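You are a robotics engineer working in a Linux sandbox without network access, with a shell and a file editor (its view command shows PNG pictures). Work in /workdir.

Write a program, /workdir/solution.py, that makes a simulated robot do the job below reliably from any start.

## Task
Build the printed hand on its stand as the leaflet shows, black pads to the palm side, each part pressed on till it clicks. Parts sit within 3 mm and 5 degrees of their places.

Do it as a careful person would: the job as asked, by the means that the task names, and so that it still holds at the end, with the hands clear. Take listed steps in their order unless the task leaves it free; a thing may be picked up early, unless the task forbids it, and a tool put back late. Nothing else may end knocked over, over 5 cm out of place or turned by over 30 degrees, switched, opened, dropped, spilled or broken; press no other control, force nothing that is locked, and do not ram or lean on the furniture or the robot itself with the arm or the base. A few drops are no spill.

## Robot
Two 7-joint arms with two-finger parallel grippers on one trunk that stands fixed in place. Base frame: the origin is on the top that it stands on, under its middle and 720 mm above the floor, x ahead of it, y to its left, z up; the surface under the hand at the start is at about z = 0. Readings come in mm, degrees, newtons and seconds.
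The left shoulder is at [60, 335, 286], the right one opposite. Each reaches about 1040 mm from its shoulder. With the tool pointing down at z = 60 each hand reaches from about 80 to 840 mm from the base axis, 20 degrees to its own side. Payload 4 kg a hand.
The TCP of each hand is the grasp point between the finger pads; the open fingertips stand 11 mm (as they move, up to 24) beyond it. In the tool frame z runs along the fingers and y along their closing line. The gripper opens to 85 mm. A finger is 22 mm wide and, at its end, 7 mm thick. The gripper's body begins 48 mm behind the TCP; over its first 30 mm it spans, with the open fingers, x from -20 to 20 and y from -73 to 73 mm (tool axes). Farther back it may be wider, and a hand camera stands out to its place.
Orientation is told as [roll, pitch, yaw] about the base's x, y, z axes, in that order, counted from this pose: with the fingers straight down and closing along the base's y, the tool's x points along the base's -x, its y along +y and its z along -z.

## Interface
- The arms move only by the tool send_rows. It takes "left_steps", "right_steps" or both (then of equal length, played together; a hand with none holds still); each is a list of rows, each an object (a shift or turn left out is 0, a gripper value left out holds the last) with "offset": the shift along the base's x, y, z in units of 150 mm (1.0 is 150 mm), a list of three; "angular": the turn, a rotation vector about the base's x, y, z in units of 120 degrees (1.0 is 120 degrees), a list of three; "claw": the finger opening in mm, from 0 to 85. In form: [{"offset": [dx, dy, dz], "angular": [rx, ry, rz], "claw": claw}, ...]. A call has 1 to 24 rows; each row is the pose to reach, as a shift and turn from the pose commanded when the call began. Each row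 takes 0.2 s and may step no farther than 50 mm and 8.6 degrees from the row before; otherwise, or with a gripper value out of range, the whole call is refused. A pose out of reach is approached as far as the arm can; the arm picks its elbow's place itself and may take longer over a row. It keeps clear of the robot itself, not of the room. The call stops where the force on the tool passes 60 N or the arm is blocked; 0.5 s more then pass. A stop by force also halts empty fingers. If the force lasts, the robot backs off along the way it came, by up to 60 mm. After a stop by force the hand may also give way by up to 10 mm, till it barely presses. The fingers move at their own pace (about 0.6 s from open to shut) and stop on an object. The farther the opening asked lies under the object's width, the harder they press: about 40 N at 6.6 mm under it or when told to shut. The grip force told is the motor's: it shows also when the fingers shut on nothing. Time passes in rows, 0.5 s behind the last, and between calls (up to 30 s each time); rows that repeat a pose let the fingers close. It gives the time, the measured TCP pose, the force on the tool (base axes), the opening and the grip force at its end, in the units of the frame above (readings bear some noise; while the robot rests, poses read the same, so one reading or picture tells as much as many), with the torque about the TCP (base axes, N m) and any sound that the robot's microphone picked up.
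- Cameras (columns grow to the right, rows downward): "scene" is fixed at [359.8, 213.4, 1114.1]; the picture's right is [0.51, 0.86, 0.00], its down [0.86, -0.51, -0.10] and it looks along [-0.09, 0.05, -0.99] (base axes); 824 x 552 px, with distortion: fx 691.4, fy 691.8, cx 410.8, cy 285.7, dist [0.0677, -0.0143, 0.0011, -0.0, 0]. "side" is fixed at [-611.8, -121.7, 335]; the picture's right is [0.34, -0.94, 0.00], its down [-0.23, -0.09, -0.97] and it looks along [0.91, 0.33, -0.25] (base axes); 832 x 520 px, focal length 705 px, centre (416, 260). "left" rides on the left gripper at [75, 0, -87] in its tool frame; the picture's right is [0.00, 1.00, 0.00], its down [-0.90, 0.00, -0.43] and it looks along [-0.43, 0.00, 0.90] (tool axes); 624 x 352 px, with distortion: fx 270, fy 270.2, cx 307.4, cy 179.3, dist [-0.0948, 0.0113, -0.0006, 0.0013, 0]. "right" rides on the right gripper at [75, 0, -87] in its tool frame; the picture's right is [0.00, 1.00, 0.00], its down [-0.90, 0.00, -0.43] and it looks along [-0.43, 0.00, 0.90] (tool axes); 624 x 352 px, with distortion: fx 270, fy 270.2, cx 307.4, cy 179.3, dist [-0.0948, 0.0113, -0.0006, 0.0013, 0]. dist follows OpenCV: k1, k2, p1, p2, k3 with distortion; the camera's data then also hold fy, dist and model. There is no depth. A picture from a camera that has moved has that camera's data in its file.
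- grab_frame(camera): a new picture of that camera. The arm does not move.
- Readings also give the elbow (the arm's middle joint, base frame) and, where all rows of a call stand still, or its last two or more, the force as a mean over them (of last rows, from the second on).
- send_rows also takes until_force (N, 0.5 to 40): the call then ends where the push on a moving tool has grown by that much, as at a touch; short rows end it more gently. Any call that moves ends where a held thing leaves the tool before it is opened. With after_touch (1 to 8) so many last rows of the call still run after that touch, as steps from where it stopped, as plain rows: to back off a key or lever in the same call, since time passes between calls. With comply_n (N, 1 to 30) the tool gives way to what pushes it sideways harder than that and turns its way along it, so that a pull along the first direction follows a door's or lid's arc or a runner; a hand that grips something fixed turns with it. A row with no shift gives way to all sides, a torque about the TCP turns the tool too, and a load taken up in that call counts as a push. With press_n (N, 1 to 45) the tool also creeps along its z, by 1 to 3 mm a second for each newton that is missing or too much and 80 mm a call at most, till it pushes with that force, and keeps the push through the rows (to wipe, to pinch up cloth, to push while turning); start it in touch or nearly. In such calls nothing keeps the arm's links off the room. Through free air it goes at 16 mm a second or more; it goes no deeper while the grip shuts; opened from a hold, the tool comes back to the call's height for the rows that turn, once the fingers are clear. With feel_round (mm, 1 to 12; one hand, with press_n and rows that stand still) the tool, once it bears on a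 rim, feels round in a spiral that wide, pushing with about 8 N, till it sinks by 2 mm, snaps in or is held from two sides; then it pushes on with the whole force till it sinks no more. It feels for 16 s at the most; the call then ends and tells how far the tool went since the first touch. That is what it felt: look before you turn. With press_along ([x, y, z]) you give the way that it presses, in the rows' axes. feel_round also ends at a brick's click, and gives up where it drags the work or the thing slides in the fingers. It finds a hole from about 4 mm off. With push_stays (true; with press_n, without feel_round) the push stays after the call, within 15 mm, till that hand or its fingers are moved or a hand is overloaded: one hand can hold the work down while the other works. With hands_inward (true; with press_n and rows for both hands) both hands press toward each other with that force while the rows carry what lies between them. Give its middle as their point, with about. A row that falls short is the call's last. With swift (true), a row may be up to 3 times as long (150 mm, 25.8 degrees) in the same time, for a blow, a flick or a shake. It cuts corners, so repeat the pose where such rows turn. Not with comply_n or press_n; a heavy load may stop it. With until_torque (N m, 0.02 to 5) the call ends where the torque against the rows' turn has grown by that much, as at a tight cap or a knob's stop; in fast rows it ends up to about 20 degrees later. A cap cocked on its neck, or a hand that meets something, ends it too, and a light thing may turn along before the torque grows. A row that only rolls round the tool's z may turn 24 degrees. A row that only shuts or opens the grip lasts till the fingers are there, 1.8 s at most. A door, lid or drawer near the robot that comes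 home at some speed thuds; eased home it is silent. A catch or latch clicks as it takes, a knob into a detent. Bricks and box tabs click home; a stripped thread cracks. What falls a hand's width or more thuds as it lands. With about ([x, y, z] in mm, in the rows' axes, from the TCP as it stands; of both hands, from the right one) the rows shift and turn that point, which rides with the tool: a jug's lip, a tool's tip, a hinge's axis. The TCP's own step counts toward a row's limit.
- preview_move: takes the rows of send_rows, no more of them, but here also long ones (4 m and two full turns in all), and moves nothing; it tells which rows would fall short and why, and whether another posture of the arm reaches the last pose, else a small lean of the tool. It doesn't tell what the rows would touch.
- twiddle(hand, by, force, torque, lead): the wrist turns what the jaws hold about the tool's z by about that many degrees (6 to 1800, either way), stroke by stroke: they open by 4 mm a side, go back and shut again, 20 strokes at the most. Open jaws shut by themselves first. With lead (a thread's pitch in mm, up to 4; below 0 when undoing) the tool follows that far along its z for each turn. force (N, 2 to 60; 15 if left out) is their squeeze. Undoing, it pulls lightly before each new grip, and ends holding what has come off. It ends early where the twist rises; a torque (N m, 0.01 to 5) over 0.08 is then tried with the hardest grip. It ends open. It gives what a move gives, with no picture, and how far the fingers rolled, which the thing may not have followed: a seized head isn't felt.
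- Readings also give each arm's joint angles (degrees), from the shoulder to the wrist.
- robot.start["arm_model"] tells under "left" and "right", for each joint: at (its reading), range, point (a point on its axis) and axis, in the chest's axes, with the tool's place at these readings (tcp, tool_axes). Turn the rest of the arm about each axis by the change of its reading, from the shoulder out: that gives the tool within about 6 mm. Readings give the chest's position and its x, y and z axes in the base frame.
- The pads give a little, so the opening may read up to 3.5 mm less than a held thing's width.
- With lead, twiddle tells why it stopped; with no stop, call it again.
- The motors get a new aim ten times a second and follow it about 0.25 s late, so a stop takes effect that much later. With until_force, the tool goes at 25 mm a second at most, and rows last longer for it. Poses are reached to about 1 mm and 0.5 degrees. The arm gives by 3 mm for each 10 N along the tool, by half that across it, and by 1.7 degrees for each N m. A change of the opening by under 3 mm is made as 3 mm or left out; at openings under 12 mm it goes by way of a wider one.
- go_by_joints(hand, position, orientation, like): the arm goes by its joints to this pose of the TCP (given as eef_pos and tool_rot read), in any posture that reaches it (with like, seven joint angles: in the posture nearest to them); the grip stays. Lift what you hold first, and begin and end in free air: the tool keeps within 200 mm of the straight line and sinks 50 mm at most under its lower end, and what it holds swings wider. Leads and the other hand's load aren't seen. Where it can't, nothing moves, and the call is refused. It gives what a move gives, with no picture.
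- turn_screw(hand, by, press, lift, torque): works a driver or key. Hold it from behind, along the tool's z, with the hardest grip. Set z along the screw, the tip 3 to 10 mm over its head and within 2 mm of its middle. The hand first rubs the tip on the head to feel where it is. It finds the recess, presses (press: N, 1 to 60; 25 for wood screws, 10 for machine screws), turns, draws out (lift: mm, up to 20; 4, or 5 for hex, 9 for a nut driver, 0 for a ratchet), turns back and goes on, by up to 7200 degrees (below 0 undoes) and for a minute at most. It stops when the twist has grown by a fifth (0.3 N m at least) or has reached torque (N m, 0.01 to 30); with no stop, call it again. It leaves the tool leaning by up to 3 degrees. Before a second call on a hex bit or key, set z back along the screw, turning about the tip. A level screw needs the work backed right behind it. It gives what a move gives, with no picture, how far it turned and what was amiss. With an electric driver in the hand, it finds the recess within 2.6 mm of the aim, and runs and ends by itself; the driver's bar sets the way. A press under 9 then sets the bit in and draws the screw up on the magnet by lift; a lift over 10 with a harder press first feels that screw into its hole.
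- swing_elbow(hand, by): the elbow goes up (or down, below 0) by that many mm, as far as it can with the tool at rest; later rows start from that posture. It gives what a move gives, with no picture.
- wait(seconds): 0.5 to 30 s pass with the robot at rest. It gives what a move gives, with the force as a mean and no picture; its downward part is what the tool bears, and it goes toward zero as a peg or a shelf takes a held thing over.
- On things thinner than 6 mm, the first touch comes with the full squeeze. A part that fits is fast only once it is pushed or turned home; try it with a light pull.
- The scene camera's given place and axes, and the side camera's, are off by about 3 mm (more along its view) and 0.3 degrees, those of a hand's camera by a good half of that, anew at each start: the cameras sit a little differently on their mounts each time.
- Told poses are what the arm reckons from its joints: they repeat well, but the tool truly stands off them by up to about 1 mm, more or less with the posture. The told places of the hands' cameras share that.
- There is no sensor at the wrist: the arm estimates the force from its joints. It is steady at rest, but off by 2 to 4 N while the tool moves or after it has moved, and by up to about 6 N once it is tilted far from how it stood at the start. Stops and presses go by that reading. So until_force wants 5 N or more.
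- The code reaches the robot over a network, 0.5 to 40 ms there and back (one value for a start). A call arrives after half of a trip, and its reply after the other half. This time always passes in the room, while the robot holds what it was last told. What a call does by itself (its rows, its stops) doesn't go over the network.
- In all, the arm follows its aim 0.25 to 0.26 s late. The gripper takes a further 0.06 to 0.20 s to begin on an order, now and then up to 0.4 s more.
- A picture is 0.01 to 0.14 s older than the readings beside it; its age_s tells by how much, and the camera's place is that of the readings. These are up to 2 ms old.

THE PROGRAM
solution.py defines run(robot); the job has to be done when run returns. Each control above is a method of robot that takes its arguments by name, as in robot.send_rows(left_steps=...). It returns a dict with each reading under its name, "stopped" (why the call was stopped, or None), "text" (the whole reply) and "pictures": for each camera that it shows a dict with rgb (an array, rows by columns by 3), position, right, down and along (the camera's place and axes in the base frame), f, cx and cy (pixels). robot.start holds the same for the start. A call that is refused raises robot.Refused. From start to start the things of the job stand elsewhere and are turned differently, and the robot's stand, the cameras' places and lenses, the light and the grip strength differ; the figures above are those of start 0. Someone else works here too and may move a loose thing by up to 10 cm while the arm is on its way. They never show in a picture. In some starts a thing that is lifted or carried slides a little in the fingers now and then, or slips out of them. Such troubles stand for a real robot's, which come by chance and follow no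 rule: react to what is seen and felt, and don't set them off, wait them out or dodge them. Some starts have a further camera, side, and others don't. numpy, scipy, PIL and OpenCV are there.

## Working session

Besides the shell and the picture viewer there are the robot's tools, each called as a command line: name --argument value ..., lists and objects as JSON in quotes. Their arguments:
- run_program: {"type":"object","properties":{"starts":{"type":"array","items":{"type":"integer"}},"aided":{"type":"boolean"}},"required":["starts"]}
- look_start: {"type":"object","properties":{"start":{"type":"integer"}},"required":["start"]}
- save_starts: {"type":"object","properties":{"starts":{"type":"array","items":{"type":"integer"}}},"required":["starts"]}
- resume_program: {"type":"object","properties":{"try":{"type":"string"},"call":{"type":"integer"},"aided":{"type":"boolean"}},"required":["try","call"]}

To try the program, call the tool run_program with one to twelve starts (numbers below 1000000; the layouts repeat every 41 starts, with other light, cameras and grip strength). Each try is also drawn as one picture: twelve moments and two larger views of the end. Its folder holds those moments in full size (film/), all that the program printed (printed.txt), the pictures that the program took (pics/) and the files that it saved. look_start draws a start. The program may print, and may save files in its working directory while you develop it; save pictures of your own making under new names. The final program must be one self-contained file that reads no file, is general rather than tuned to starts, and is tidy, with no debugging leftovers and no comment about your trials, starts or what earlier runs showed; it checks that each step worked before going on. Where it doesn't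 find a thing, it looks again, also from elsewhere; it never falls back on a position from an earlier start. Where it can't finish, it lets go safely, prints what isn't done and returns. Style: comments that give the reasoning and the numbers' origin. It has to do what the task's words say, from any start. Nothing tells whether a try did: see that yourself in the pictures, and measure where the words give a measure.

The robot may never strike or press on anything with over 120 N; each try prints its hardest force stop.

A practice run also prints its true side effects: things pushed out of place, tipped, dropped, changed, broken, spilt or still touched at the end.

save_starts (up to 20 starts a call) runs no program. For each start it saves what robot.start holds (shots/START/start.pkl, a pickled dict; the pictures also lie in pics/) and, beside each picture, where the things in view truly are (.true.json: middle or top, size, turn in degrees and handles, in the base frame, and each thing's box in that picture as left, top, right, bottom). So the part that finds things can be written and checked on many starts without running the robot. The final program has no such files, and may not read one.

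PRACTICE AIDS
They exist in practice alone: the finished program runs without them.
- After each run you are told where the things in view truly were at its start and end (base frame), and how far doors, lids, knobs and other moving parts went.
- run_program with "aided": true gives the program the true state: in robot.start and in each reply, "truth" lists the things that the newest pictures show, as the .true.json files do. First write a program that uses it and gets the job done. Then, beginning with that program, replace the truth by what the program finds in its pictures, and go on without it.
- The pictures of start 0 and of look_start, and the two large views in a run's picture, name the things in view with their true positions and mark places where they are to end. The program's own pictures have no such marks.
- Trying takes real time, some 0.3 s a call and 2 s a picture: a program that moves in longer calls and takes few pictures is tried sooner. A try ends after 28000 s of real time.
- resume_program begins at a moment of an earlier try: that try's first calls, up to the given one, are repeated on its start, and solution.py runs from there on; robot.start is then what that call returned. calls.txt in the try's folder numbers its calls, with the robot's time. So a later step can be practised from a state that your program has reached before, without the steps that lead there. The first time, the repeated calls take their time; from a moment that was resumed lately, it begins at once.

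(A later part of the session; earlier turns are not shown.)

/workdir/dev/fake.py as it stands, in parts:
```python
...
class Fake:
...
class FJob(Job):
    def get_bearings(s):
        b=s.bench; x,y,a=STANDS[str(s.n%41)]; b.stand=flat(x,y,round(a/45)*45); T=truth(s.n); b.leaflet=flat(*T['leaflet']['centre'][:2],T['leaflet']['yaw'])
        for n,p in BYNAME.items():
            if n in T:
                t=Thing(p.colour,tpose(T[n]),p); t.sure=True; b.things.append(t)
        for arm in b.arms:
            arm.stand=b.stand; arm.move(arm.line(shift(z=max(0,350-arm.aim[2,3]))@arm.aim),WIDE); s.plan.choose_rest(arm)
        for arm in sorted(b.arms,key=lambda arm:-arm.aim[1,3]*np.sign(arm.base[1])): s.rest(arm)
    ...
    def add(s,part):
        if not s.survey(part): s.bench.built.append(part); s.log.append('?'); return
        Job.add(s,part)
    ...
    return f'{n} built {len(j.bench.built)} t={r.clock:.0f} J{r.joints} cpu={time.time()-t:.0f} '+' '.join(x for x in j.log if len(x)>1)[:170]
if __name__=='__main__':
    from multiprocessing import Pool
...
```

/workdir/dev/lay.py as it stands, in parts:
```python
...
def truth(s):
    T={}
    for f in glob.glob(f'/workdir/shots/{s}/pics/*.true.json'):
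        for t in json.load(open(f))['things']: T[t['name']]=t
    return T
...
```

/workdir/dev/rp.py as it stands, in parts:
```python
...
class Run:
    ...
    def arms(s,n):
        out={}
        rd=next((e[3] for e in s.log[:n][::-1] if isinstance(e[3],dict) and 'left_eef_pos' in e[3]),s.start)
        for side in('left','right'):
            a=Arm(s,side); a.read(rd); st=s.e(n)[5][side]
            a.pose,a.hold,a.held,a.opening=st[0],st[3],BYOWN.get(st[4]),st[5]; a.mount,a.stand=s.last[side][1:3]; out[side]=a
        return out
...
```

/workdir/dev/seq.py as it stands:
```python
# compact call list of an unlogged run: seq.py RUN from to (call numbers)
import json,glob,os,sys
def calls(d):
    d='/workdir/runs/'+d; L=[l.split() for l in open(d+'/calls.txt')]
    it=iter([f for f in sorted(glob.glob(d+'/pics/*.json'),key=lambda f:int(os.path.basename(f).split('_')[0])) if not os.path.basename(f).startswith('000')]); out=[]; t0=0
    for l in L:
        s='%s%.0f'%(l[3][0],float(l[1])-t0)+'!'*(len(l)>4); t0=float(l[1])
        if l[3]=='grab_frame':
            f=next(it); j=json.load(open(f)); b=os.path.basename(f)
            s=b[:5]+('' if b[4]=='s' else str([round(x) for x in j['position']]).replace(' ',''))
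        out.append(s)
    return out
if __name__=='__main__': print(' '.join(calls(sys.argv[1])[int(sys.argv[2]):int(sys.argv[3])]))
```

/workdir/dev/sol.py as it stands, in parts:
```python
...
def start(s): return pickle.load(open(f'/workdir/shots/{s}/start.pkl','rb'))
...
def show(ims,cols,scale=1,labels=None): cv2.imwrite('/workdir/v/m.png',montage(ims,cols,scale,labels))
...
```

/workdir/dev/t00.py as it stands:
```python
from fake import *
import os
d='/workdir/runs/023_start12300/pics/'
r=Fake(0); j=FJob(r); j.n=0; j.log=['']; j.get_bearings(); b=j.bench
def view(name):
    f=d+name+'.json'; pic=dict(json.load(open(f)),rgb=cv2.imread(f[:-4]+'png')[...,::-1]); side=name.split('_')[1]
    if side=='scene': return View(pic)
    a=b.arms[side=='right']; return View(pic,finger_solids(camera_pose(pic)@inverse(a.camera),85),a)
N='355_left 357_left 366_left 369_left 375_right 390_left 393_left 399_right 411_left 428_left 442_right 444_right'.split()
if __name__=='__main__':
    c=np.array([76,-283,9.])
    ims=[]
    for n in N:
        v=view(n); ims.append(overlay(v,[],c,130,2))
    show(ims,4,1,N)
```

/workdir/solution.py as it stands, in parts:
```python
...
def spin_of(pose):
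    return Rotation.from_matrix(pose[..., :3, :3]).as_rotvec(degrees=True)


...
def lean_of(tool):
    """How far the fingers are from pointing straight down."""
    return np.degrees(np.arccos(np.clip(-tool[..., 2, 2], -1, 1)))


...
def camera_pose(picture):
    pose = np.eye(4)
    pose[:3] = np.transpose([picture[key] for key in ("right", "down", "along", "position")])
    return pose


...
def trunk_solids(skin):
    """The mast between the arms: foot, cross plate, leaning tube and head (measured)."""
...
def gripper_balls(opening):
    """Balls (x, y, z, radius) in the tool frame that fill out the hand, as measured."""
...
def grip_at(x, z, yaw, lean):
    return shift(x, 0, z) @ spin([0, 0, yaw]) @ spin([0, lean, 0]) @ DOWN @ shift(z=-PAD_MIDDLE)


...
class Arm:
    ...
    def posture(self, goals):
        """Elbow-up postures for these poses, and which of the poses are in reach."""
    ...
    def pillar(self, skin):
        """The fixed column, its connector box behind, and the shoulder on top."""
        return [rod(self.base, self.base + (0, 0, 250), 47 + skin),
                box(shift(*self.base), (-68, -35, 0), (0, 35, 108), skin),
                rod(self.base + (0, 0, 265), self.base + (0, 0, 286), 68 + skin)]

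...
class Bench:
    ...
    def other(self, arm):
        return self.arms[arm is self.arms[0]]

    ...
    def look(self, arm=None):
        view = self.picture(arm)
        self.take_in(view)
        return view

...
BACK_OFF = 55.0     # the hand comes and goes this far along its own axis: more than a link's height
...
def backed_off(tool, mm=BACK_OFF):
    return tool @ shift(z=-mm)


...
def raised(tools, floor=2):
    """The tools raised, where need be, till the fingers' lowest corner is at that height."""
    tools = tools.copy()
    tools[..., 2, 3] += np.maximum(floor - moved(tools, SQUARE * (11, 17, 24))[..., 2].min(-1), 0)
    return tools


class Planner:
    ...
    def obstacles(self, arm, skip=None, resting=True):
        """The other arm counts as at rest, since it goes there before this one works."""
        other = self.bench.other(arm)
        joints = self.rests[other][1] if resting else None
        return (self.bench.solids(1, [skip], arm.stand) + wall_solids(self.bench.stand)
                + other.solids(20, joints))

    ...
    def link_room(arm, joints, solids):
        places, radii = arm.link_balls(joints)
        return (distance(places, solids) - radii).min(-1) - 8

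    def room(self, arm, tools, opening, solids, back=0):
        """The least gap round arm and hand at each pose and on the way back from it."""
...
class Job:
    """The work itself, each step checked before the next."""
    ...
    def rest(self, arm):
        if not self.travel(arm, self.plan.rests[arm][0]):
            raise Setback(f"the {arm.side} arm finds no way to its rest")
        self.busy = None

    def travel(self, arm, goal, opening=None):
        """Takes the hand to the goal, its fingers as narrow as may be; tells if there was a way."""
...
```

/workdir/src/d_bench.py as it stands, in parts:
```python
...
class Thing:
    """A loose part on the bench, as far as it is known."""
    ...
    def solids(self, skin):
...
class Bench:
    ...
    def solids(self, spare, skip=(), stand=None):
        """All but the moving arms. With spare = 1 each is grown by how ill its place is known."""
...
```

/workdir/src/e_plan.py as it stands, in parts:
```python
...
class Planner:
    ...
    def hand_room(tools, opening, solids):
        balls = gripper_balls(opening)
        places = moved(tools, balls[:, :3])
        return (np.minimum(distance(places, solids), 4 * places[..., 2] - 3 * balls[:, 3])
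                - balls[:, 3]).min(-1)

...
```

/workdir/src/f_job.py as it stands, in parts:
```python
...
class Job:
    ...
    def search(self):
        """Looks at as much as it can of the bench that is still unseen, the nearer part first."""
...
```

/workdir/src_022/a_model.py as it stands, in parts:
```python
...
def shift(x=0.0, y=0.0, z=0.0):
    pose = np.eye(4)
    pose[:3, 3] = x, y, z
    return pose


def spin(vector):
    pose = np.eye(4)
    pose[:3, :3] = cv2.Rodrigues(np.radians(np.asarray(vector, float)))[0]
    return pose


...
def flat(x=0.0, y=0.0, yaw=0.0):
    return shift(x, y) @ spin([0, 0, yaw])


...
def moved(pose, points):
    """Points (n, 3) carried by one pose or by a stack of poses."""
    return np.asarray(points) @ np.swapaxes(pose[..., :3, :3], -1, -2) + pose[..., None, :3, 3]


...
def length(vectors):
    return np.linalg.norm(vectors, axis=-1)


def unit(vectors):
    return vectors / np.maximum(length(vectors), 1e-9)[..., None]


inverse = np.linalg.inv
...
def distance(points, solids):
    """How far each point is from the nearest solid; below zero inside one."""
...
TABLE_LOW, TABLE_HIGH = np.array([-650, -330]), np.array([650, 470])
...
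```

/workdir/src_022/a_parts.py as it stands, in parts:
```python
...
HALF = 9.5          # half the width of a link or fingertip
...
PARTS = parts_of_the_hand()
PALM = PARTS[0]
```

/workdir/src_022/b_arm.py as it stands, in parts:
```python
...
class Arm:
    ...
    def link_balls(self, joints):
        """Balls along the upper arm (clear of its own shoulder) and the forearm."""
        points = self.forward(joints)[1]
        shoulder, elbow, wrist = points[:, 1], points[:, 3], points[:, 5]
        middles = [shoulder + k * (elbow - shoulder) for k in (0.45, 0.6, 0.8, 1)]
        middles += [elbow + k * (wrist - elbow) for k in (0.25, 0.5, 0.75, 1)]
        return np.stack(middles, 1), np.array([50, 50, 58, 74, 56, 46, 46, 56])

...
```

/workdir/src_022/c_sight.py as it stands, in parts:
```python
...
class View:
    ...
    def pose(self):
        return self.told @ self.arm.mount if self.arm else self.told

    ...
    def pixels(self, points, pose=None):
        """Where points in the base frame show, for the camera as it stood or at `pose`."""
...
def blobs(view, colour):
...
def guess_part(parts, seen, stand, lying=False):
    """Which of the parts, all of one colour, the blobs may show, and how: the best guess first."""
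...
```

View /workdir/v/m.png

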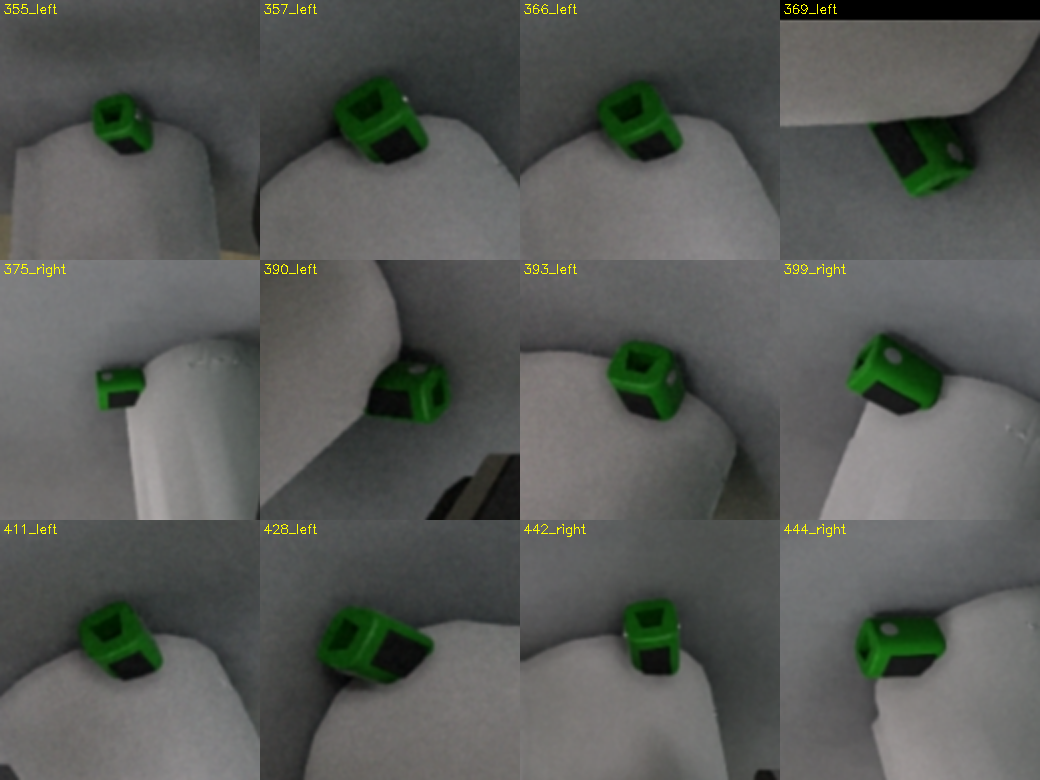

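```bash
cd /workdir && export OMP_NUM_THREADS=1 OPENBLAS_NUM_THREADS=1 && cd dev && python seq.py 023_start12300 0 75 && cat > t00b.py <<'E'
from t00 import *
c=np.array([76,-283,9.]); parts=[BYNAME['short green link'],BYNAME['green fingertip']]
seen=[]
for n in N:
    if n[:3] in('369','390'): continue
    v=view(n); bl=min(blobs(v,'green'),key=lambda x:length(x.pixel-v.pixels([c])[0])); seen=seen[-3:]+[bl]
    G=guess_part(parts,seen,b.stand)
    print(n,[(g.part.name[:5],round(float(g.cost),3),g.pose[:3,2].round(1).tolist()) for g in G[:1]+[next((g for g in G if g.part is not G[0].part),G[-1])]])
E
python t00b.py
```

```text
001_s 002_l[351,454,379] 003_r[299,45,399] s1 s1 006_s 007_l[350,454,437] 008_r[299,45,438] g12 g7 013_s g10 016_l[248,154,387] g6 019_l[248,155,171] g5 022_l[340,154,212] g5 025_l[341,247,171] g5 028_l[248,246,212] g11 g6 033_r[341,156,387] g5 035_r[341,155,172] g5 038_r[341,247,213] g5 041_r[250,247,173] g5 044_r[250,155,212] 045_s g3 047_r[336,265,123] g4 g5 051_r[223,167,143] g5 054_r[316,-81,157] g4 g3 058_l[512,444,128] g4 g3 062_l[144,-52,183] g4 g3 066_l[578,240,170] g2 g2 069_l[483,628,226] g5 072_l[238,74,288] g3 074_l[508,376,177] g12 g2 078_l[93,-199,183] g2 g7 082_l[272,506,123] g3 g7 g2 087_r[-186,-114,166] g2 g4 s2 g3 093_l[601,545,225] s3 095_l[601,546,170] s1 s1
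355_left [('green', 0.058, [0.3, -1.0, 0.0]), ('short', 0.559, [0.0, 0.0, 1.0])]
357_left [('green', 0.045, [0.2, -1.0, 0.0]), ('short', 0.568, [0.0, 0.0, 1.0])]
366_left [('green', 0.043, [0.2, -1.0, 0.0]), ('short', 0.574, [0.0, 0.0, 1.0])]
375_right [('green', 0.052, [0.2, -1.0, 0.0]), ('short', 0.578, [0.0, 0.0, 1.0])]
393_left [('green', 0.051, [0.1, -1.0, 0.0]), ('short', 0.663, [0.0, 0.0, 1.0])]
399_right [('green', 0.082, [0.3, -1.0, 0.0]), ('short', 0.701, [0.0, 0.0, 1.0])]
411_left [('green', 0.08, [0.3, -1.0, 0.0]), ('short', 0.694, [0.0, 0.0, 1.0])]
428_left [('green', 0.062, [0.1, -1.0, 0.0]), ('short', 0.758, [0.0, 0.0, 1.0])]
442_right [('green', 0.059, [0.2, -1.0, 0.0]), ('short', 0.607, [0.0, 0.0, 1.0])]
444_right [('green', 0.057, [0.2, -1.0, 0.0]), ('short', 0.577, [0.0, 0.0, 1.0])]
```

```bash
cd /workdir && export OMP_NUM_THREADS=1 OPENBLAS_NUM_THREADS=1 && cp -r src src_023b && cd dev && cat ed.py && cat > near.py <<'E'
from fake import *
def case(seed):
    g=np.random.default_rng(seed); n=seed%41; r=Fake(n); j=FJob(r); j.n=n; j.log=['']; j.bench.look=lambda *a:None
    j.get_bearings(); b=j.bench; k=g.integers(1,15); part=PARTS[k]; b.built=PARTS[:k]
    b.things=[t for t in b.things if t.part not in PARTS[:k+1]]
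    S=b.solids(0); del S[5]
    while True:
        kind=g.integers(3); o=[b.arms[0].base,b.arms[1].base,np.zeros(3)][kind]
        to=b.stand[:3,3]*g.uniform(0.3,1)+g.normal(0,150,3)*(1,1,0)-o; u=unit(to*(1,1,0))
        roll=g.integers(8)*45; yaw=g.uniform(0,360) if g.uniform()<.5 else np.degrees(np.arctan2(u[1],u[0]))+g.normal(0,20)+180*g.integers(2)
        for rad in np.arange(45,140,1.):
            c=o+u*rad; c[2]=HALF+1.7*(roll%90>0)
            P=shift(*c)@flat(yaw=yaw)@spin([90,0,0])@flat(yaw=roll)@shift(*-part.middle)
            ax=moved(P,[(0,0,z) for z in np.linspace(9,part.top-9,5)])
            if distance(ax,S).min()>8.5: break
        else: continue
        a=moved(inverse(b.stand),[c])[0,:2]
        if (a>TABLE_LOW+10).all() and (a<TABLE_HIGH-10).all(): break
    b.things.append(Thing(part.colour,P,part))
    return j,part,f"{seed} {part.name} {'LRM'[kind]} dir{np.degrees(np.arctan2(u[1],u[0])):.0f} r{rad:.0f} ax{np.degrees(np.arccos(abs(P[:3,2]@u))):.0f}"
def one(seed):
    t0=time.time(); j,part,text=case(seed); b=j.bench
    try:
        for i in range(6):
            j.add(part)
            if part in b.built: break
    except (Setback,AssertionError) as e: j.log.append(repr(e)[-30:])
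    return part in b.built,f'{text} cpu{time.time()-t0:.0f} '+' '.join(j.log)
if __name__=='__main__':
    from multiprocessing import Pool
    for ok,l in Pool(2).imap(one,[int(a) for a in sys.argv[1:]]): print('ok' if ok else 'FAIL',l[:130],flush=True)
E
timeout 550 python near.py $(seq 100 129)
```

```text
def sub(f,*pairs):
    f='/workdir/'+f; s=open(f).read()
    for a,b in zip(pairs[::2],pairs[1::2]):
        assert a in s,(f,a); s=s.replace(a,b)
    open(f,'w').write(s)
def cut(f,a,b,new):
    f='/workdir/'+f; s=open(f).read(); i=s.index(a); j=s.index(b,i) if b else len(s)
    open(f,'w').write(s[:i]+new+s[j:])
ok 100 yellow fingertip M dir40 r60 ax76 cpu6  r101s(287)> r45s> r
ok 101 long green link M dir38 r61 ax69 cpu8  r101s(214)> l45> l
ok 102 short yellow link L dir-65 r58 ax66 cpu8  r76s(302)> l45s> l
ok 103 short orange link L dir-72 r56 ax40 cpu9  l120s(318)> r45> r
ok 104 short blue link M dir-45 r59 ax84 cpu8  l90s(322)> r45s> r
ok 105 long orange link R dir44 r58 ax74 cpu22  r79s(255)> r45> l
ok 106 short orange link M dir-34 r64 ax37 cpu7  l52s(291)> l45> r
ok 107 thumb tip R dir80 r61 ax6 cpu12  l119s(283)> l45s> l
ok 108 thumb link M dir-10 r61 ax62 cpu8  r15s> r111s(201)> l45> l
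ok 109 short orange link R dir57 r61 ax34 cpu8  l43s(190)> l45> l
FAIL 110 short green link M dir11 r60 ax28 cpu4  l15> can't be gripped where it is")
ok 111 short yellow link L dir-83 r57 ax75 cpu7  l79s(188)> r45s> r
ok 112 long yellow link L dir-83 r56 ax87 cpu15  l90s(208)> l45> r
ok 113 long green link L dir-88 r62 ax60 cpu10  r69s(319)> r45> r
ok 114 long yellow link M dir96 r68 ax1 cpu6  r75> r45> r
ok 115 short green link M dir-27 r59 ax85 cpu10  l30s(130)> l90s(320)> r45> r
ok 116 long orange link L dir-53 r63 ax20 cpu8  r119s(150)> l45> l
FAIL 117 thumb tip M dir112 r59 ax83 cpu1  can't be gripped where it is")
ok 118 long blue link M dir-20 r59 ax84 cpu11  l90s(223)> l45> l
ok 119 long blue link M dir46 r59 ax86 cpu7  r97s(344)> l45s> l
ok 120 long green link M dir-59 r62 ax61 cpu7  l101s(341)> r45> r
ok 121 long orange link R dir39 r69 ax10 cpu3  l45s> l
FAIL 122 green fingertip M dir57 r59 ax87 cpu1  can't be gripped where it is")
ok 123 thumb link M dir18 r60 ax79 cpu6  r101s(208)> l45> r
ok 124 green fingertip M dir-9 r61 ax49 cpu8  r120s(309)> l45s> l
ok 125 short yellow link M dir-47 r61 ax62 cpu8  l69s(299)> l45s> l
ok 126 long green link L dir-65 r59 ax69 cpu10  r76s(205)> l45> l
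ok 127 short orange link L dir-76 r58 ax65 cpu7  r76s(302)> r45s> r
ok 128 short blue link R dir92 r57 ax65 cpu11  l111s(311)> r45> r
ok 129 short orange link R dir87 r57 ax75 cpu7  r79s(192)> l45s> l
```

```bash
cd /workdir && export OMP_NUM_THREADS=1 OPENBLAS_NUM_THREADS=1 && cat dev/build.py && sort runs/023_start12323/printed.txt | uniq -c && cat > dev/probe.py <<'E'
# ---- probe of the robot's own clearance (practice only)
def run(robot):
    j=Job(robot); b=j.bench; j.get_bearings()
    for arm in sorted(b.arms,key=lambda arm:-arm.aim[1,3]*arm.outward): j.rest(arm)
    b.look(); g=np.random.default_rng(1); shown=0
    for arm in b.arms:
        for name,o,S in (('own',arm.base,arm.pillar(0)),('other',b.other(arm).base,b.other(arm).pillar(0)),('mast',np.zeros(3),trunk_solids(0))):
            done=0
            for _ in range(400):
                a=g.uniform(-100,100); lean=g.choice([30,45,58]); skew=g.choice([0,0,40,-40,70,-70]); roll=g.choice([0,180])
                u=np.array([np.cos(np.radians(a)),np.sin(np.radians(a)),0])
                def tool(r): return raised(shift(*(o+u*r))@grip_at(0,9.5,a+skew,lean)@flat(yaw=roll))
                T=np.array([tool(r) for r in (125,100,75)])
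                if j.plan.room(arm,T,36,j.plan.obstacles(arm),BACK_OFF).min()<0: continue
                if not j.travel(arm,backed_off(T[0],110),36): continue
                R=np.arange(125,53,-3); P=np.array([tool(r) for r in R])
                rows=[{"offset":((p-arm.aim)[:3,3]/150).tolist(),"angular":(spin_of(p@inverse(arm.aim))/120).tolist()} for p in P]
                rep=robot.preview_move(**{arm.side+'_steps':rows})
                B=gripper_balls(36); room=(distance(moved(P,B[:,:3]),S)-B[:,3]).min(1)
                print(arm.side,name,'dir%.0f lean%d skew%d roll%d'%(a,lean,skew,roll),'rooms',room[[0,8,16,23]].round(),'q',arm.posture(P[-1:])[0][0].round(),'|',rep['text'][:260].replace('\n',' '))
                done+=1
                if done==4: break
E
python dev/build.py && cat dev/probe.py >> solution.py
```

```text
import sys,glob,os
os.chdir('/workdir')
def text(): return '\n\n'.join(open(f).read().rstrip('\n')+'\n' for f in sorted(glob.glob('src/*.py')))
if __name__=='__main__':
    t=text()
    for extra in sys.argv[1:]: t+='\n\n'+open(f'dev/{extra}.py').read()
    open('solution.py','w').write(t); compile(t,'solution.py','exec'); print(t.count('\n'),'lines')
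      1 Not pressed on: short blue link, yellow fingertip, orange fingertip, green fingertip, blue fingertip.
     12 Setback: right hand out of reach, approached as far as the arm can.
      1 Stopped: the short blue link isn't on after 12 tries.
1863 lines
```

run_program --starts '[0]' --aided true

```text
start 0: the program ran to its end; ended at 129 s after 57 calls; force stops 0; side effects: none; picture: runs/024_start0/film.png
truly, at the start (base frame, mm): white palm middle [518.0, 511.0, 47.0], turned -157.0 degrees; long yellow link middle [209.0, -182.0, 21.0], turned -134.0 degrees; long green link middle [430.0, 159.0, 25.0], turned 125.0 degrees; long blue link middle [251.0, 248.0, 26.0], turned 81.0 degrees; long orange link middle [187.0, -37.0, 24.0], turned 19.0 degrees; red thumb link middle [437.0, 356.0, 22.0], turned 140.0 degrees; short yellow link middle [371.0, 452.0, 16.0], turned -134.0 degrees; short green link middle [123.0, 75.0, 18.0], turned -20.0 degrees; short blue link middle [291.0, 88.0, 19.0], turned 54.0 degrees; short orange link middle [223.0, -8.0, 18.0], turned 95.0 degrees; red thumb tip middle [194.0, 79.0, 15.0], turned 107.0 degrees; yellow fingertip middle [-30.0, -108.0, 12.0], turned 102.0 degrees; green fingertip middle [371.0, 367.0, 13.0], turned 154.0 degrees; blue fingertip middle [498.0, 251.0, 13.0], turned 42.0 degrees; orange fingertip middle [191.0, 166.0, 13.0], turned 18.0 degrees; leaflet middle [552.0, 79.0, 133.0], turned -139.0 degrees
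truly, at the end (base frame, mm): white palm middle [518.0, 511.0, 47.0], turned -157.0 degrees; long yellow link middle [209.0, -182.0, 21.0], turned -134.0 degrees; long green link middle [430.0, 159.0, 25.0], turned 125.0 degrees; long blue link middle [251.0, 248.0, 26.0], turned 81.0 degrees; long orange link middle [187.0, -37.0, 24.0], turned 19.0 degrees; red thumb link middle [437.0, 356.0, 22.0], turned 140.0 degrees; short yellow link middle [371.0, 452.0, 16.0], turned -134.0 degrees; short green link middle [123.0, 75.0, 18.0], turned -20.0 degrees; short blue link middle [291.0, 88.0, 19.0], turned 54.0 degrees; short orange link middle [223.0, -8.0, 18.0], turned 95.0 degrees; red thumb tip middle [194.0, 79.0, 15.0], turned 107.0 degrees; yellow fingertip middle [-30.0, -108.0, 12.0], turned 102.0 degrees; green fingertip middle [371.0, 367.0, 13.0], turned 154.0 degrees; blue fingertip middle [498.0, 251.0, 13.0], turned 42.0 degrees; orange fingertip middle [191.0, 166.0, 13.0], turned 18.0 degrees; leaflet middle [552.0, 79.0, 133.0], turned -139.0 degrees
t own dir55 lean45 skew0 roll180 rooms [66. 42. 19. -0.] q [-55.  50.  -0. 137.   0.  38.  -0.] | every row is in reach
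left own dir22 lean45 skew0 roll180 rooms [66. 42. 19. -0.] q [-23.  50.  -0. 137.   0.  38.  -0.] | every row is in reach
left own dir91 lean45 skew0 roll180 rooms [66. 42. 19. -0.] q [-92.  50.  -0. 137.   0.  38.  -0.] | every row is in reach
left other dir67 lean45 skew0 roll0 rooms [66. 42. 19. -0.] q [ 45.  63. -44. 112. -11. -17.  66.] | every row is in reach
left other dir60 lean45 skew0 roll180 rooms [66. 42. 19. -0.] q [ 41.  65. -47. 107. -18.  -8. -98.] | every row is in reach
left other dir61 lean45 skew0 roll0 rooms [66. 42. 19. -0.] q [ 42.  65. -47. 108. -17.  -9.  80.] | every row is in reach
left other dir59 lean45 skew0 roll0 rooms [66. 42. 19. -0.] q [ 41.  66. -47. 106. -19.  -6.  85.] | every row is in reach
left mast dir-4 lean30 skew0 roll0 rooms [33. 22. 16. -3.] q [ 53.  44. -17. 120. -27.  34. 141.] | every row is in reach
left mast dir-6 lean30 skew0 roll0 rooms [32. 22. 16. -3.] q [ 55.  44. -16. 118. -26.  36. 142.] | every row is in reach
left mast dir-6 lean30 skew0 roll0 rooms [32. 22. 15. -3.] q [ 55.  44. -16. 118. -26.  36. 142.] | every row is in reach
left mast dir-6 lean30 skew0 roll0 rooms [32. 22. 16. -3.] q [ 55.  44. -16. 118. -26.  36. 142.] | every row is in reach
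right own dir59 lean45 skew0 roll180 rooms [66. 42. 19. -0.] q [ 59.  50.  -0. 137.   0.  38.  -0.] | every row is in reach
right other dir-39 lean30 skew0 roll180 rooms [66. 43. 19. -0.] q [ 61.  56. -20.  84. -22.  32. -92.] | every row is in reach
right other dir-67 lean30 skew0 roll180 rooms [66. 43. 19. -0.] q [  66.   50.  -21.  102.  -13.    5. -131.] | every row is in reach
right other dir-6 lean30 skew0 roll180 rooms [66. 43. 19. -0.] q [ 67.  70. -11.  48. -20.  71. -70.] | right hand would fall short: row 24 (row 24: the arm would meet the robot's body; short by 3.0 mm and 0.0 degrees; no clear posture reaches the last pose from here)
right other dir-10 lean45 skew0 roll180 rooms [66. 42. 19. -0.] q [ 60.  75. -17.  47. -28.  74. -64.] | every row is in reach
right mast dir-4 lean30 skew0 roll0 rooms [32. 22. 16. -3.] q [ 48.  44. -21. 125. -30.  28. 139.] | every row is in reach
right mast dir-10 lean30 skew0 roll0 rooms [32. 21. 14. -3.] q [ 44.  44. -24. 128. -33.  23. 138.] | every row is in reach
right mast dir-10 lean30 skew0 roll0 rooms [32. 21. 14. -3.] q [ 44.  44. -24. 128. -33.  23. 138.] | every row is in reach
```

```bash
cd /workdir && export OMP_NUM_THREADS=1 OPENBLAS_NUM_THREADS=1 && python dev/build.py && cd dev && wc -l ../runs/023_start12323/calls.txt && python seq.py 023_start12323 -40 -1 && cat > t23.py <<'E'
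from fake import *
import os
d='/workdir/runs/023_start12323/pics/'
r=Fake(23); j=FJob(r); j.n=23; j.log=['']; j.get_bearings(); b=j.bench
F=sorted(glob.glob(d+'*right.json'),key=lambda f:int(os.path.basename(f).split('_')[0]))[-3:]
a=b.arms[1]; o=b.arms[0]
print(truth(23)['short blue link']['centre'],o.base,j.plan.rests[o])
ims=[]
for f in F:
    pic=json.load(open(f)); T=camera_pose(pic)@inverse(a.camera); ims.append(cv2.imread(f[:-4]+'png'))
    for mm in (0,55):
        t=backed_off(T,-mm)[None]; B=gripper_balls(37); P=moved(t,B[:,:3])[0]; q=a.posture(t)[0]
        print(os.path.basename(f),mm,t[0,:3,3].round(),lean_of(t).round(),q.round())
        for nm,S in (('pillar',o.pillar(0)),('oarm',o.solids(0)),('mast',trunk_solids(0))):
            D=np.array([distance(P,[s])-B[:,3] for s in S]); i,k=np.unravel_index(D.argmin(),D.shape)
            print('   ',nm,i,D.min().round(1),B[k].round(),'link',a and (j.plan.link_room(a,q,S)+8).round())
show(ims[-1:]+[cv2.imread(sorted(glob.glob(d+'../film/*'))[-2])],2)
E
python t23.py | tail -11
```

```text
1863 lines
357 ../runs/023_start12323/calls.txt
361_r[214,229,149] s3 s2 364_s g3 366_r[215,229,149] s3 s2 369_s g2 371_r[215,228,150] s3 s2 374_s g2 376_r[214,229,150] s3 s2 379_s g5 381_r[214,229,150] s3 s2 384_s g3 386_r[214,229,150] s3 s2 389_s g3 391_r[214,229,149] s3 s2 394_s g3 396_r[214,229,150] s3 s2 g4
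    pillar 0 10.5 [ -43.    0. -100.   23.] link [40.]
    oarm 0 44.6 [   0.    0. -240.   40.] link [43.]
    mast 1 204.4 [  63.   28. -152.   23.] link [162.]
396_right.json 0 [158. 305.  84.] [15.] [[  73.   51.   -6.   72.   -9.   48. -124.]]
    pillar 0 19.6 [ -43.    0. -100.   23.] link [73.]
    oarm 0 44.1 [   0.    0. -176.   40.] link [56.]
    mast 1 217.2 [  63.   28. -152.   23.] link [172.]
396_right.json 55 [149. 316.  31.] [15.] [[  74.   56.   -6.   71.   -9.   43. -124.]]
    pillar 0 10.4 [ -43.    0. -100.   23.] link [40.]
    oarm 0 44.5 [   0.    0. -240.   40.] link [43.]
    mast 1 204.2 [  63.   28. -152.   23.] link [162.]
```

View /workdir/v/m.png

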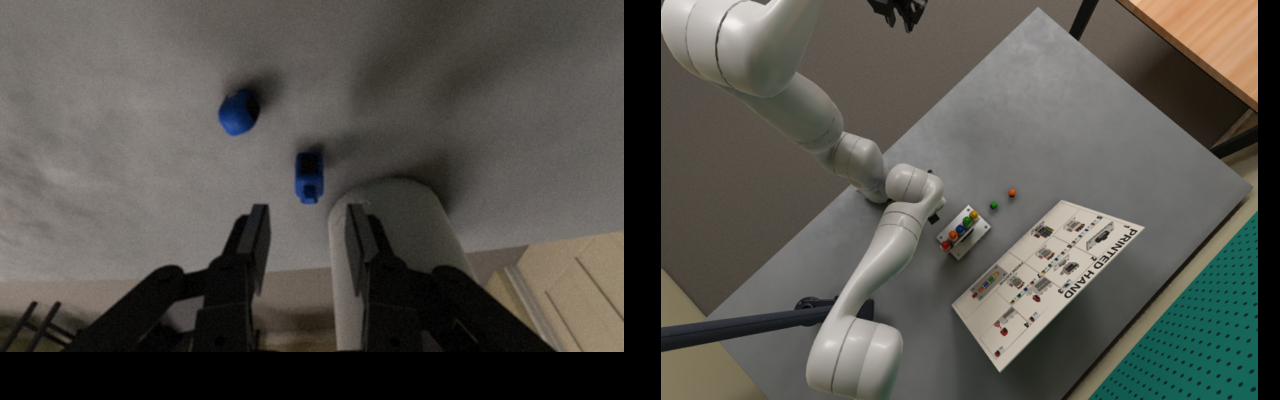

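```bash
cd /workdir && export OMP_NUM_THREADS=1 OPENBLAS_NUM_THREADS=1 && cat > dev/probe.py <<'E'
# ---- probe of the robot's own clearance (practice only)
import pickle
def run(robot):
    j=Job(robot); b=j.bench; j.get_bearings()
    for arm in sorted(b.arms,key=lambda arm:-arm.aim[1,3]*arm.outward): j.rest(arm)
    b.look(); g=np.random.default_rng(int(abs(b.stand[0,3])*100)); L=[]
    b.things=[t for t in b.things if t.part is PALM]
    for arm in b.arms:
        for name,o in (('own',arm.base),('other',b.other(arm).base),('mast',np.zeros(3))):
            done=0
            for _ in range(1500):
                a=g.uniform(-130,130); lean=g.choice([0,15,15,30,30,45]); skew=g.uniform(-180,180); roll=g.choice([0,180]); op=g.choice([36,36,85])
                u=np.array([np.cos(np.radians(a)),np.sin(np.radians(a)),0]); z=g.choice([20,20,75,130])
                def tool(r): return shift(*(o+u*r))@grip_at(0,z,a+skew,lean)@flat(yaw=roll)
                R=np.arange(330,40,-2.); P=np.array([tool(r) for r in R]); S=j.plan.obstacles(arm)
                own=arm.pillar(0)+b.other(arm).pillar(0)+trunk_solids(0)
                k=np.argmax(j.plan.hand_room(P,op,own)<0) if z>20 else np.argmax((distance(moved(P,gripper_balls(op)[:,:3]),own)-gripper_balls(op)[:,3]).min(1)<0)
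                if k<25 or k+4>len(R): continue
                P=P[k-20:k+4]
                q,good=arm.posture(P[[0,-1]])
                if not good.all() or j.plan.link_room(arm,q,S).min()<-12: continue
                goal=backed_off(P[0],max(0,100-z))
                if j.plan.room(arm,goal[None],op,S).min()<10 or not j.travel(arm,goal,op): continue
                rows=[{"offset":((p-arm.aim)[:3,3]/150).tolist(),"angular":(spin_of(p@inverse(arm.aim))/120).tolist()} for p in P]
                rep=robot.preview_move(**{arm.side+'_steps':rows})
                L.append((arm.side,name,arm.opening,P,arm.joints,b.other(arm).joints,rep['text']))
                done+=1
                if done=={'own':6,'other':16,'mast':16}[name]: break
    pickle.dump(L,open('probe.pkl','wb')); print(len(L))
E
python dev/build.py probe
```

```text
1894 lines
```

run_program --starts '[23,11]' --aided true

```text
start 23: the program ran to its end; ended at 592 s after 236 calls; force stops 0; side effects: none; picture: runs/025_start23/film.png
truly, at the start (base frame, mm): white palm middle [475.0, 553.0, 47.0], turned -45.0 degrees; long yellow link middle [-18.0, 142.0, 21.0], turned 35.0 degrees; long green link middle [419.0, 382.0, 25.0], turned -15.0 degrees; long blue link middle [383.0, 183.0, 26.0], turned -86.0 degrees; long orange link middle [176.0, 106.0, 24.0], turned -119.0 degrees; red thumb link middle [645.0, 330.0, 22.0], turned 22.0 degrees; short yellow link middle [380.0, 356.0, 16.0], turned 120.0 degrees; short green link middle [211.0, -35.0, 18.0], turned 64.0 degrees; short blue link middle [145.0, 319.0, 19.0], turned 36.0 degrees; short orange link middle [165.0, 158.0, 18.0], turned 154.0 degrees; red thumb tip middle [40.0, 75.0, 15.0],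 turned 179.0 degrees; yellow fingertip middle [91.0, -142.0, 12.0], turned -87.0 degrees; green fingertip middle [380.0, 275.0, 13.0], turned -52.0 degrees; blue fingertip middle [202.0, 308.0, 13.0], turned -32.0 degrees; orange fingertip middle [432.0, 309.0, 13.0], turned -5.0 degrees; leaflet middle [481.0, 77.0, 133.0], turned -137.0 degrees
truly, at the end (base frame, mm): white palm middle [475.0, 553.0, 47.0], turned -45.0 degrees; long yellow link middle [-18.0, 142.0, 21.0], turned 35.0 degrees; long green link middle [419.0, 382.0, 25.0], turned -15.0 degrees; long blue link middle [383.0, 183.0, 26.0], turned -86.0 degrees; long orange link middle [176.0, 106.0, 24.0], turned -119.0 degrees; red thumb link middle [645.0, 330.0, 22.0], turned 22.0 degrees; short yellow link middle [380.0, 356.0, 16.0], turned 120.0 degrees; short green link middle [211.0, -35.0, 18.0], turned 64.0 degrees; short blue link middle [145.0, 319.0, 19.0], turned 36.0 degrees; short orange link middle [165.0, 158.0, 18.0], turned 154.0 degrees; red thumb tip middle [40.0, 75.0, 15.0], turned 179.0 degrees; yellow fingertip middle [91.0, -142.0, 12.0], turned -87.0 degrees; green fingertip middle [380.0, 275.0, 13.0], turned -52.0 degrees; blue fingertip middle [202.0, 308.0, 13.0], turned -32.0 degrees; orange fingertip middle [432.0, 309.0, 13.0], turned -5.0 degrees; leaflet middle [481.0, 77.0, 133.0], turned -137.0 degrees
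75

start 11: the program ran to its end; ended at 679 s after 254 calls; force stops 0; side effects: none; picture: runs/025_start11/film.png
truly, at the start (base frame, mm): white palm middle [283.0, 530.0, 47.0], turned -168.0 degrees; long yellow link middle [503.0, 10.0, 21.0], turned 93.0 degrees; long green link middle [385.0, 295.0, 25.0], turned -16.0 degrees; long blue link middle [257.0, 35.0, 26.0], turned 78.0 degrees; long orange link middle [228.0, -134.0, 24.0], turned -78.0 degrees; red thumb link middle [370.0, 246.0, 22.0], turned -104.0 degrees; short yellow link middle [168.0, 252.0, 16.0], turned -177.0 degrees; short green link middle [265.0, -242.0, 18.0], turned -141.0 degrees; short blue link middle [317.0, 36.0, 19.0], turned 34.0 degrees; short orange link middle [159.0, 328.0, 18.0], turned 99.0 degrees; red thumb tip middle [179.0, 151.0, 15.0], turned 10.0 degrees; yellow fingertip middle [181.0, -187.0, 12.0], turned 56.0 degrees; green fingertip middle [108.0, 219.0, 13.0], turned -41.0 degrees; blue fingertip middle [252.0, 366.0, 13.0], turned 88.0 degrees; orange fingertip middle [324.0, 312.0, 13.0], turned 153.0 degrees; leaflet middle [547.0, 290.0, 133.0], turned -89.0 degrees
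truly, at the end (base frame, mm): white palm middle [283.0, 530.0, 47.0], turned -168.0 degrees; long yellow link middle [503.0, 10.0, 21.0], turned 93.0 degrees; long green link middle [385.0, 295.0, 25.0], turned -16.0 degrees; long blue link middle [257.0, 35.0, 26.0], turned 78.0 degrees; long orange link middle [228.0, -134.0, 24.0], turned -78.0 degrees; red thumb link middle [370.0, 246.0, 22.0], turned -104.0 degrees; short yellow link middle [168.0, 252.0, 16.0], turned -177.0 degrees; short green link middle [265.0, -242.0, 18.0], turned -141.0 degrees; short blue link middle [317.0, 36.0, 19.0], turned 34.0 degrees; short orange link middle [159.0, 328.0, 18.0], turned 99.0 degrees; red thumb tip middle [179.0, 151.0, 15.0], turned 10.0 degrees; yellow fingertip middle [181.0, -187.0, 12.0], turned 56.0 degrees; green fingertip middle [108.0, 219.0, 13.0], turned -41.0 degrees; blue fingertip middle [252.0, 366.0, 13.0], turned 88.0 degrees; orange fingertip middle [324.0, 312.0, 13.0], turned 153.0 degrees
76
```

```bash
cd /workdir && export OMP_NUM_THREADS=1 OPENBLAS_NUM_THREADS=1 && python dev/build.py && cd dev && cat > probe_eval.py <<'E'
from fake import *
import re
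rows=[]
for d in sorted(glob.glob('/workdir/runs/*/probe.pkl')):
    n=int(re.search(r'start(\d+)',d)[1]); r=Fake(n%41)
    for side,name,op,P,q,qo,text in pickle.load(open(d,'rb')):
        a=r.a[side]; o=r.a['left' if side=='right' else 'right']; o.joints=qo
        m=re.search(r'short: rows? (\d+)',text); k=int(m[1])-1 if m else 23
        S=a.pillar(0)+o.pillar(0)+trunk_solids(0)+o.solids(0); N=['own0','own1','own2','oth0','oth1','oth2','foot','plate','plate2','tube','head']+['oarm']*5
        B=gripper_balls(op); X=moved(P[k],B[:,:3]); D=np.array([distance(X,[s])-B[:,3] for s in S]); i,b=np.unravel_index(D.argmin(),D.shape)
        Q=a.posture(P[k:k+1])[0]; pl,rad=a.link_balls(Q); DL=np.array([distance(pl[0],[s])-rad for s in S]); il,bl=np.unravel_index(DL.argmin(),DL.shape)
        way=P[k][:3,:3].T@unit((P[1]-P[0])[:3,3])
        rows.append((D.min(),f"{'SHORT' if m else 'free '} {side[0]} hand {D.min():.0f} {N[i]} {B[b].round().astype(int).tolist()} link {DL.min():.0f} {N[il]} b{bl} way{np.degrees(np.arctan2(way[1],way[0])):.0f} lean{lean_of(P[k]):.0f} z{P[k][2,3]:.0f} op{op:.0f} "+('' if not m or "robot's body" in text else text[30:110])))
rows.sort(reverse=True)
print(len(rows),sum('SHORT' in t for _,t in rows))
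for _,t in rows[:int(sys.argv[1])]: print(t)
E
python probe_eval.py 45
```

```text
1863 lines
151 78
SHORT r hand 10 oth0 [0, 51, -44, 15] link 71 own2 b0 way98 lean45 z84 op36 
SHORT l hand 9 own0 [-8, 46, 8, 4] link 71 own2 b0 way136 lean45 z84 op85 
SHORT l hand 9 own0 [-8, -46, 8, 4] link 71 own2 b0 way-126 lean45 z139 op85 
SHORT r hand 9 oth0 [0, 63, -40, 14] link 71 own2 b0 way85 lean45 z84 op85 
SHORT l hand 9 own0 [0, -38, -27, 14] link 71 own2 b0 way-100 lean45 z139 op36 
SHORT r hand 9 oth0 [0, -38, -27, 14] link 71 own2 b0 way-81 lean45 z29 op36 
SHORT r hand 9 oth0 [-8, 22, 20, 4] link 71 own2 b0 way179 lean30 z86 op36 
SHORT l hand 9 own0 [-4, 25, 12, 6] link 71 own2 b0 way112 lean45 z84 op36 
SHORT l hand 8 oth0 [-4, -49, -1, 6] link 71 own2 b0 way-98 lean45 z84 op85 
SHORT r hand 8 oth0 [8, 46, 8, 4] link 71 own2 b0 way58 lean45 z139 op85 
SHORT r hand 8 oth0 [-4, 24, 12, 6] link 71 own2 b0 way121 lean30 z86 op36 
SHORT r hand 8 oth0 [0, -62, -40, 14] link 71 own2 b0 way-92 lean30 z31 op85 
SHORT r hand 7 own0 [-8, 22, 20, 4] link 71 own2 b0 way141 lean45 z84 op36 
SHORT l hand 7 own0 [-8, -46, 8, 4] link 71 own2 b0 way-129 lean45 z139 op85 
SHORT r hand 6 own0 [-8, -22, 20, 4] link 71 own2 b0 way-138 lean45 z84 op36 
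SHORT r hand 6 oth0 [0, -63, -57, 15] link 35 oth2 b7 way-92 lean15 z33 op85 
SHORT r hand 6 oth0 [0, -63, -57, 15] link 57 oth2 b7 way-104 lean30 z31 op85 
SHORT r hand 6 oth0 [8, -22, 20, 4] link 71 own2 b0 way-52 lean45 z84 op36 
SHORT l hand 5 own0 [-8, -46, 8, 4] link 71 own2 b0 way-137 lean45 z29 op85 
SHORT l hand 5 oth0 [0, -60, -66, 16] link 14 oth2 b7 way-58 lean30 z31 op36 
SHORT l hand 5 oth0 [0, -51, -44, 15] link 71 own2 b0 way-103 lean30 z31 op36 
SHORT l hand 5 oth0 [0, 63, -57, 15] link 35 oth2 b7 way90 lean15 z33 op85 
SHORT r hand 4 oth0 [8, 46, 8, 4] link 71 own2 b0 way64 lean45 z29 op85 
SHORT r hand 4 own0 [-8, -46, 8, 4] link 56 tube b7 way-118 lean45 z139 op85 
SHORT l hand 4 own0 [-8, 22, 20, 4] link 71 own2 b0 way144 lean45 z84 op36 
SHORT r hand 4 oth0 [0, -63, -57, 15] link 32 oarm b7 way-97 lean15 z88 op85 
SHORT r hand 4 oth0 [0, -60, -79, 16] link 27 oarm b7 way-120 lean30 z86 op85 
SHORT r hand 4 oth0 [0, -60, -66, 16] link 57 oth2 b7 way-119 lean45 z29 op36 
SHORT l hand 4 oth0 [0, -51, -44, 15] link 56 tube b3 way-105 lean30 z86 op36 
SHORT r hand 3 oth2 [-43, 0, -100, 23] link 62 tube b5 way109 lean30 z141 op36 
SHORT r hand 3 oth0 [0, -51, -44, 15] link 71 own2 b0 way-78 lean30 z31 op36 
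SHORT r hand 3 oth0 [0, 51, -44, 15] link 71 own2 b0 way91 lean45 z29 op36 
SHORT l hand 3 own0 [-8, 46, 8, 4] link 71 own2 b0 way145 lean45 z29 op85 
SHORT r hand 2 oth0 [-43, 0, -100, 23] link 48 oth2 b7 way-163 lean15 z33 op85 
SHORT r hand 2 oth0 [-8, 46, 8, 4] link 71 own2 b0 way130 lean30 z31 op85 
SHORT r hand 2 oth0 [82, 0, -97, 23] link 71 own2 b0 way-20 lean15 z33 op36 
SHORT r hand 2 own0 [-8, -22, 20, 4] link 71 own2 b0 way-164 lean45 z139 op36 
SHORT l hand 2 oth0 [0, 60, -66, 16] link 67 oth2 b7 way95 lean30 z31 op36 
SHORT r hand 2 foot [-8, -46, 8, 4] link 17 oth2 b7 way-112 lean45 z29 op85 
SHORT l hand 2 oth2 [63, 28, -152, 23] link 70 oarm b7 way57 lean30 z86 op85 
SHORT l hand 2 oth2 [-43, 0, -100, 23] link 36 tube b5 way-134 lean30 z141 op85 
SHORT r hand 1 own0 [-8, -46, 8, 4] link 71 own2 b0 way-128 lean45 z29 op85 
SHORT r hand 1 oth0 [0, -60, -66, 16] link 34 oth2 b7 way-101 lean15 z33 op36 
SHORT l hand 1 oth0 [0, -60, -79, 16] link 12 tube b3 way-67 lean30 z31 op85 
SHORT l hand 1 oth0 [82, 0, -97, 23] link 71 own2 b0 way25 lean15 z33 op85 
```

```bash
cd /workdir/dev && export OMP_NUM_THREADS=1 OPENBLAS_NUM_THREADS=1 && sed -i 's/z{P\[k\]\[2,3\]:.0f}/z{X[b,2]:.0f}/' probe_eval.py && python probe_eval.py 200 | python -c "
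import sys,re
R={}
for l in list(sys.stdin)[1:]:
    w=l.split(); z=int(re.search(r' z(-?\d+)',l)[1]); R.setdefault((w[4].replace('oth','p').replace('own','p'),w[0]),[]).append((z,int(w[3])))
for k in sorted(R): print(k,' '.join('%d:%d'%x for x in sorted(R[k])))
"
```

```text
('foot', 'SHORT') 18:-5 20:-7 20:-6 29:2 33:0 82:-2
('foot', 'free') 77:-6
('p0', 'SHORT') 18:-4 18:-1 18:1 20:-8 20:-4 20:-3 20:-2 20:-1 28:2 29:1 29:3 29:4 29:5 49:9 61:3 66:8 70:3 70:5 73:9 75:4 75:6 75:6 75:7 76:4 78:8 79:9 80:6 84:9 87:5 88:6 88:8 89:2 89:5 97:-2 97:1 100:1 112:9 116:10 125:4 130:2 139:4 139:7 139:8 139:9 140:2 143:4 144:-5 144:-5 144:-4 144:-3 147:-5 147:1 147:2 152:-2 155:4 159:9 195:-2 196:0 199:-4 199:0 207:-2
('p0', 'free') 20:-7 20:-6
('p1', 'free') 29:-7
('p2', 'SHORT') 219:0 249:2 249:2 249:3 251:-8 251:-2 306:-8 306:-1
('p2', 'free') 211:-5 249:-7 251:-7 257:-7 257:-6 266:-8 266:-6 266:-6 295:-7 295:-6
('plate', 'free') 76:-5 85:-5 87:-1 88:-7 89:-7 89:-4 90:-4 92:-4 92:-3 96:-8 97:-7 97:-7 97:-6 97:-1 99:-6 99:-6 99:-3 104:-5 105:-7 105:-6 105:-6 105:-4 105:-2 109:-5 110:-6 110:-4 111:-6 114:-7 114:-7 114:-6 114:-5 114:-5 114:-3 115:-6 115:-6 115:-6 118:-6 129:-2 129:-1 130:-3 130:-2 130:-2 131:0
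('plate2', 'free') 88:-7 88:-4 97:-6 97:-6 97:-5 99:-6 99:-6 105:-6 128:-5 128:-2 131:-5
('tube', 'SHORT') 143:-7 181:-6 240:-7
('tube', 'free') 152:-5 185:-4 202:-7 210:-6 295:-6
```

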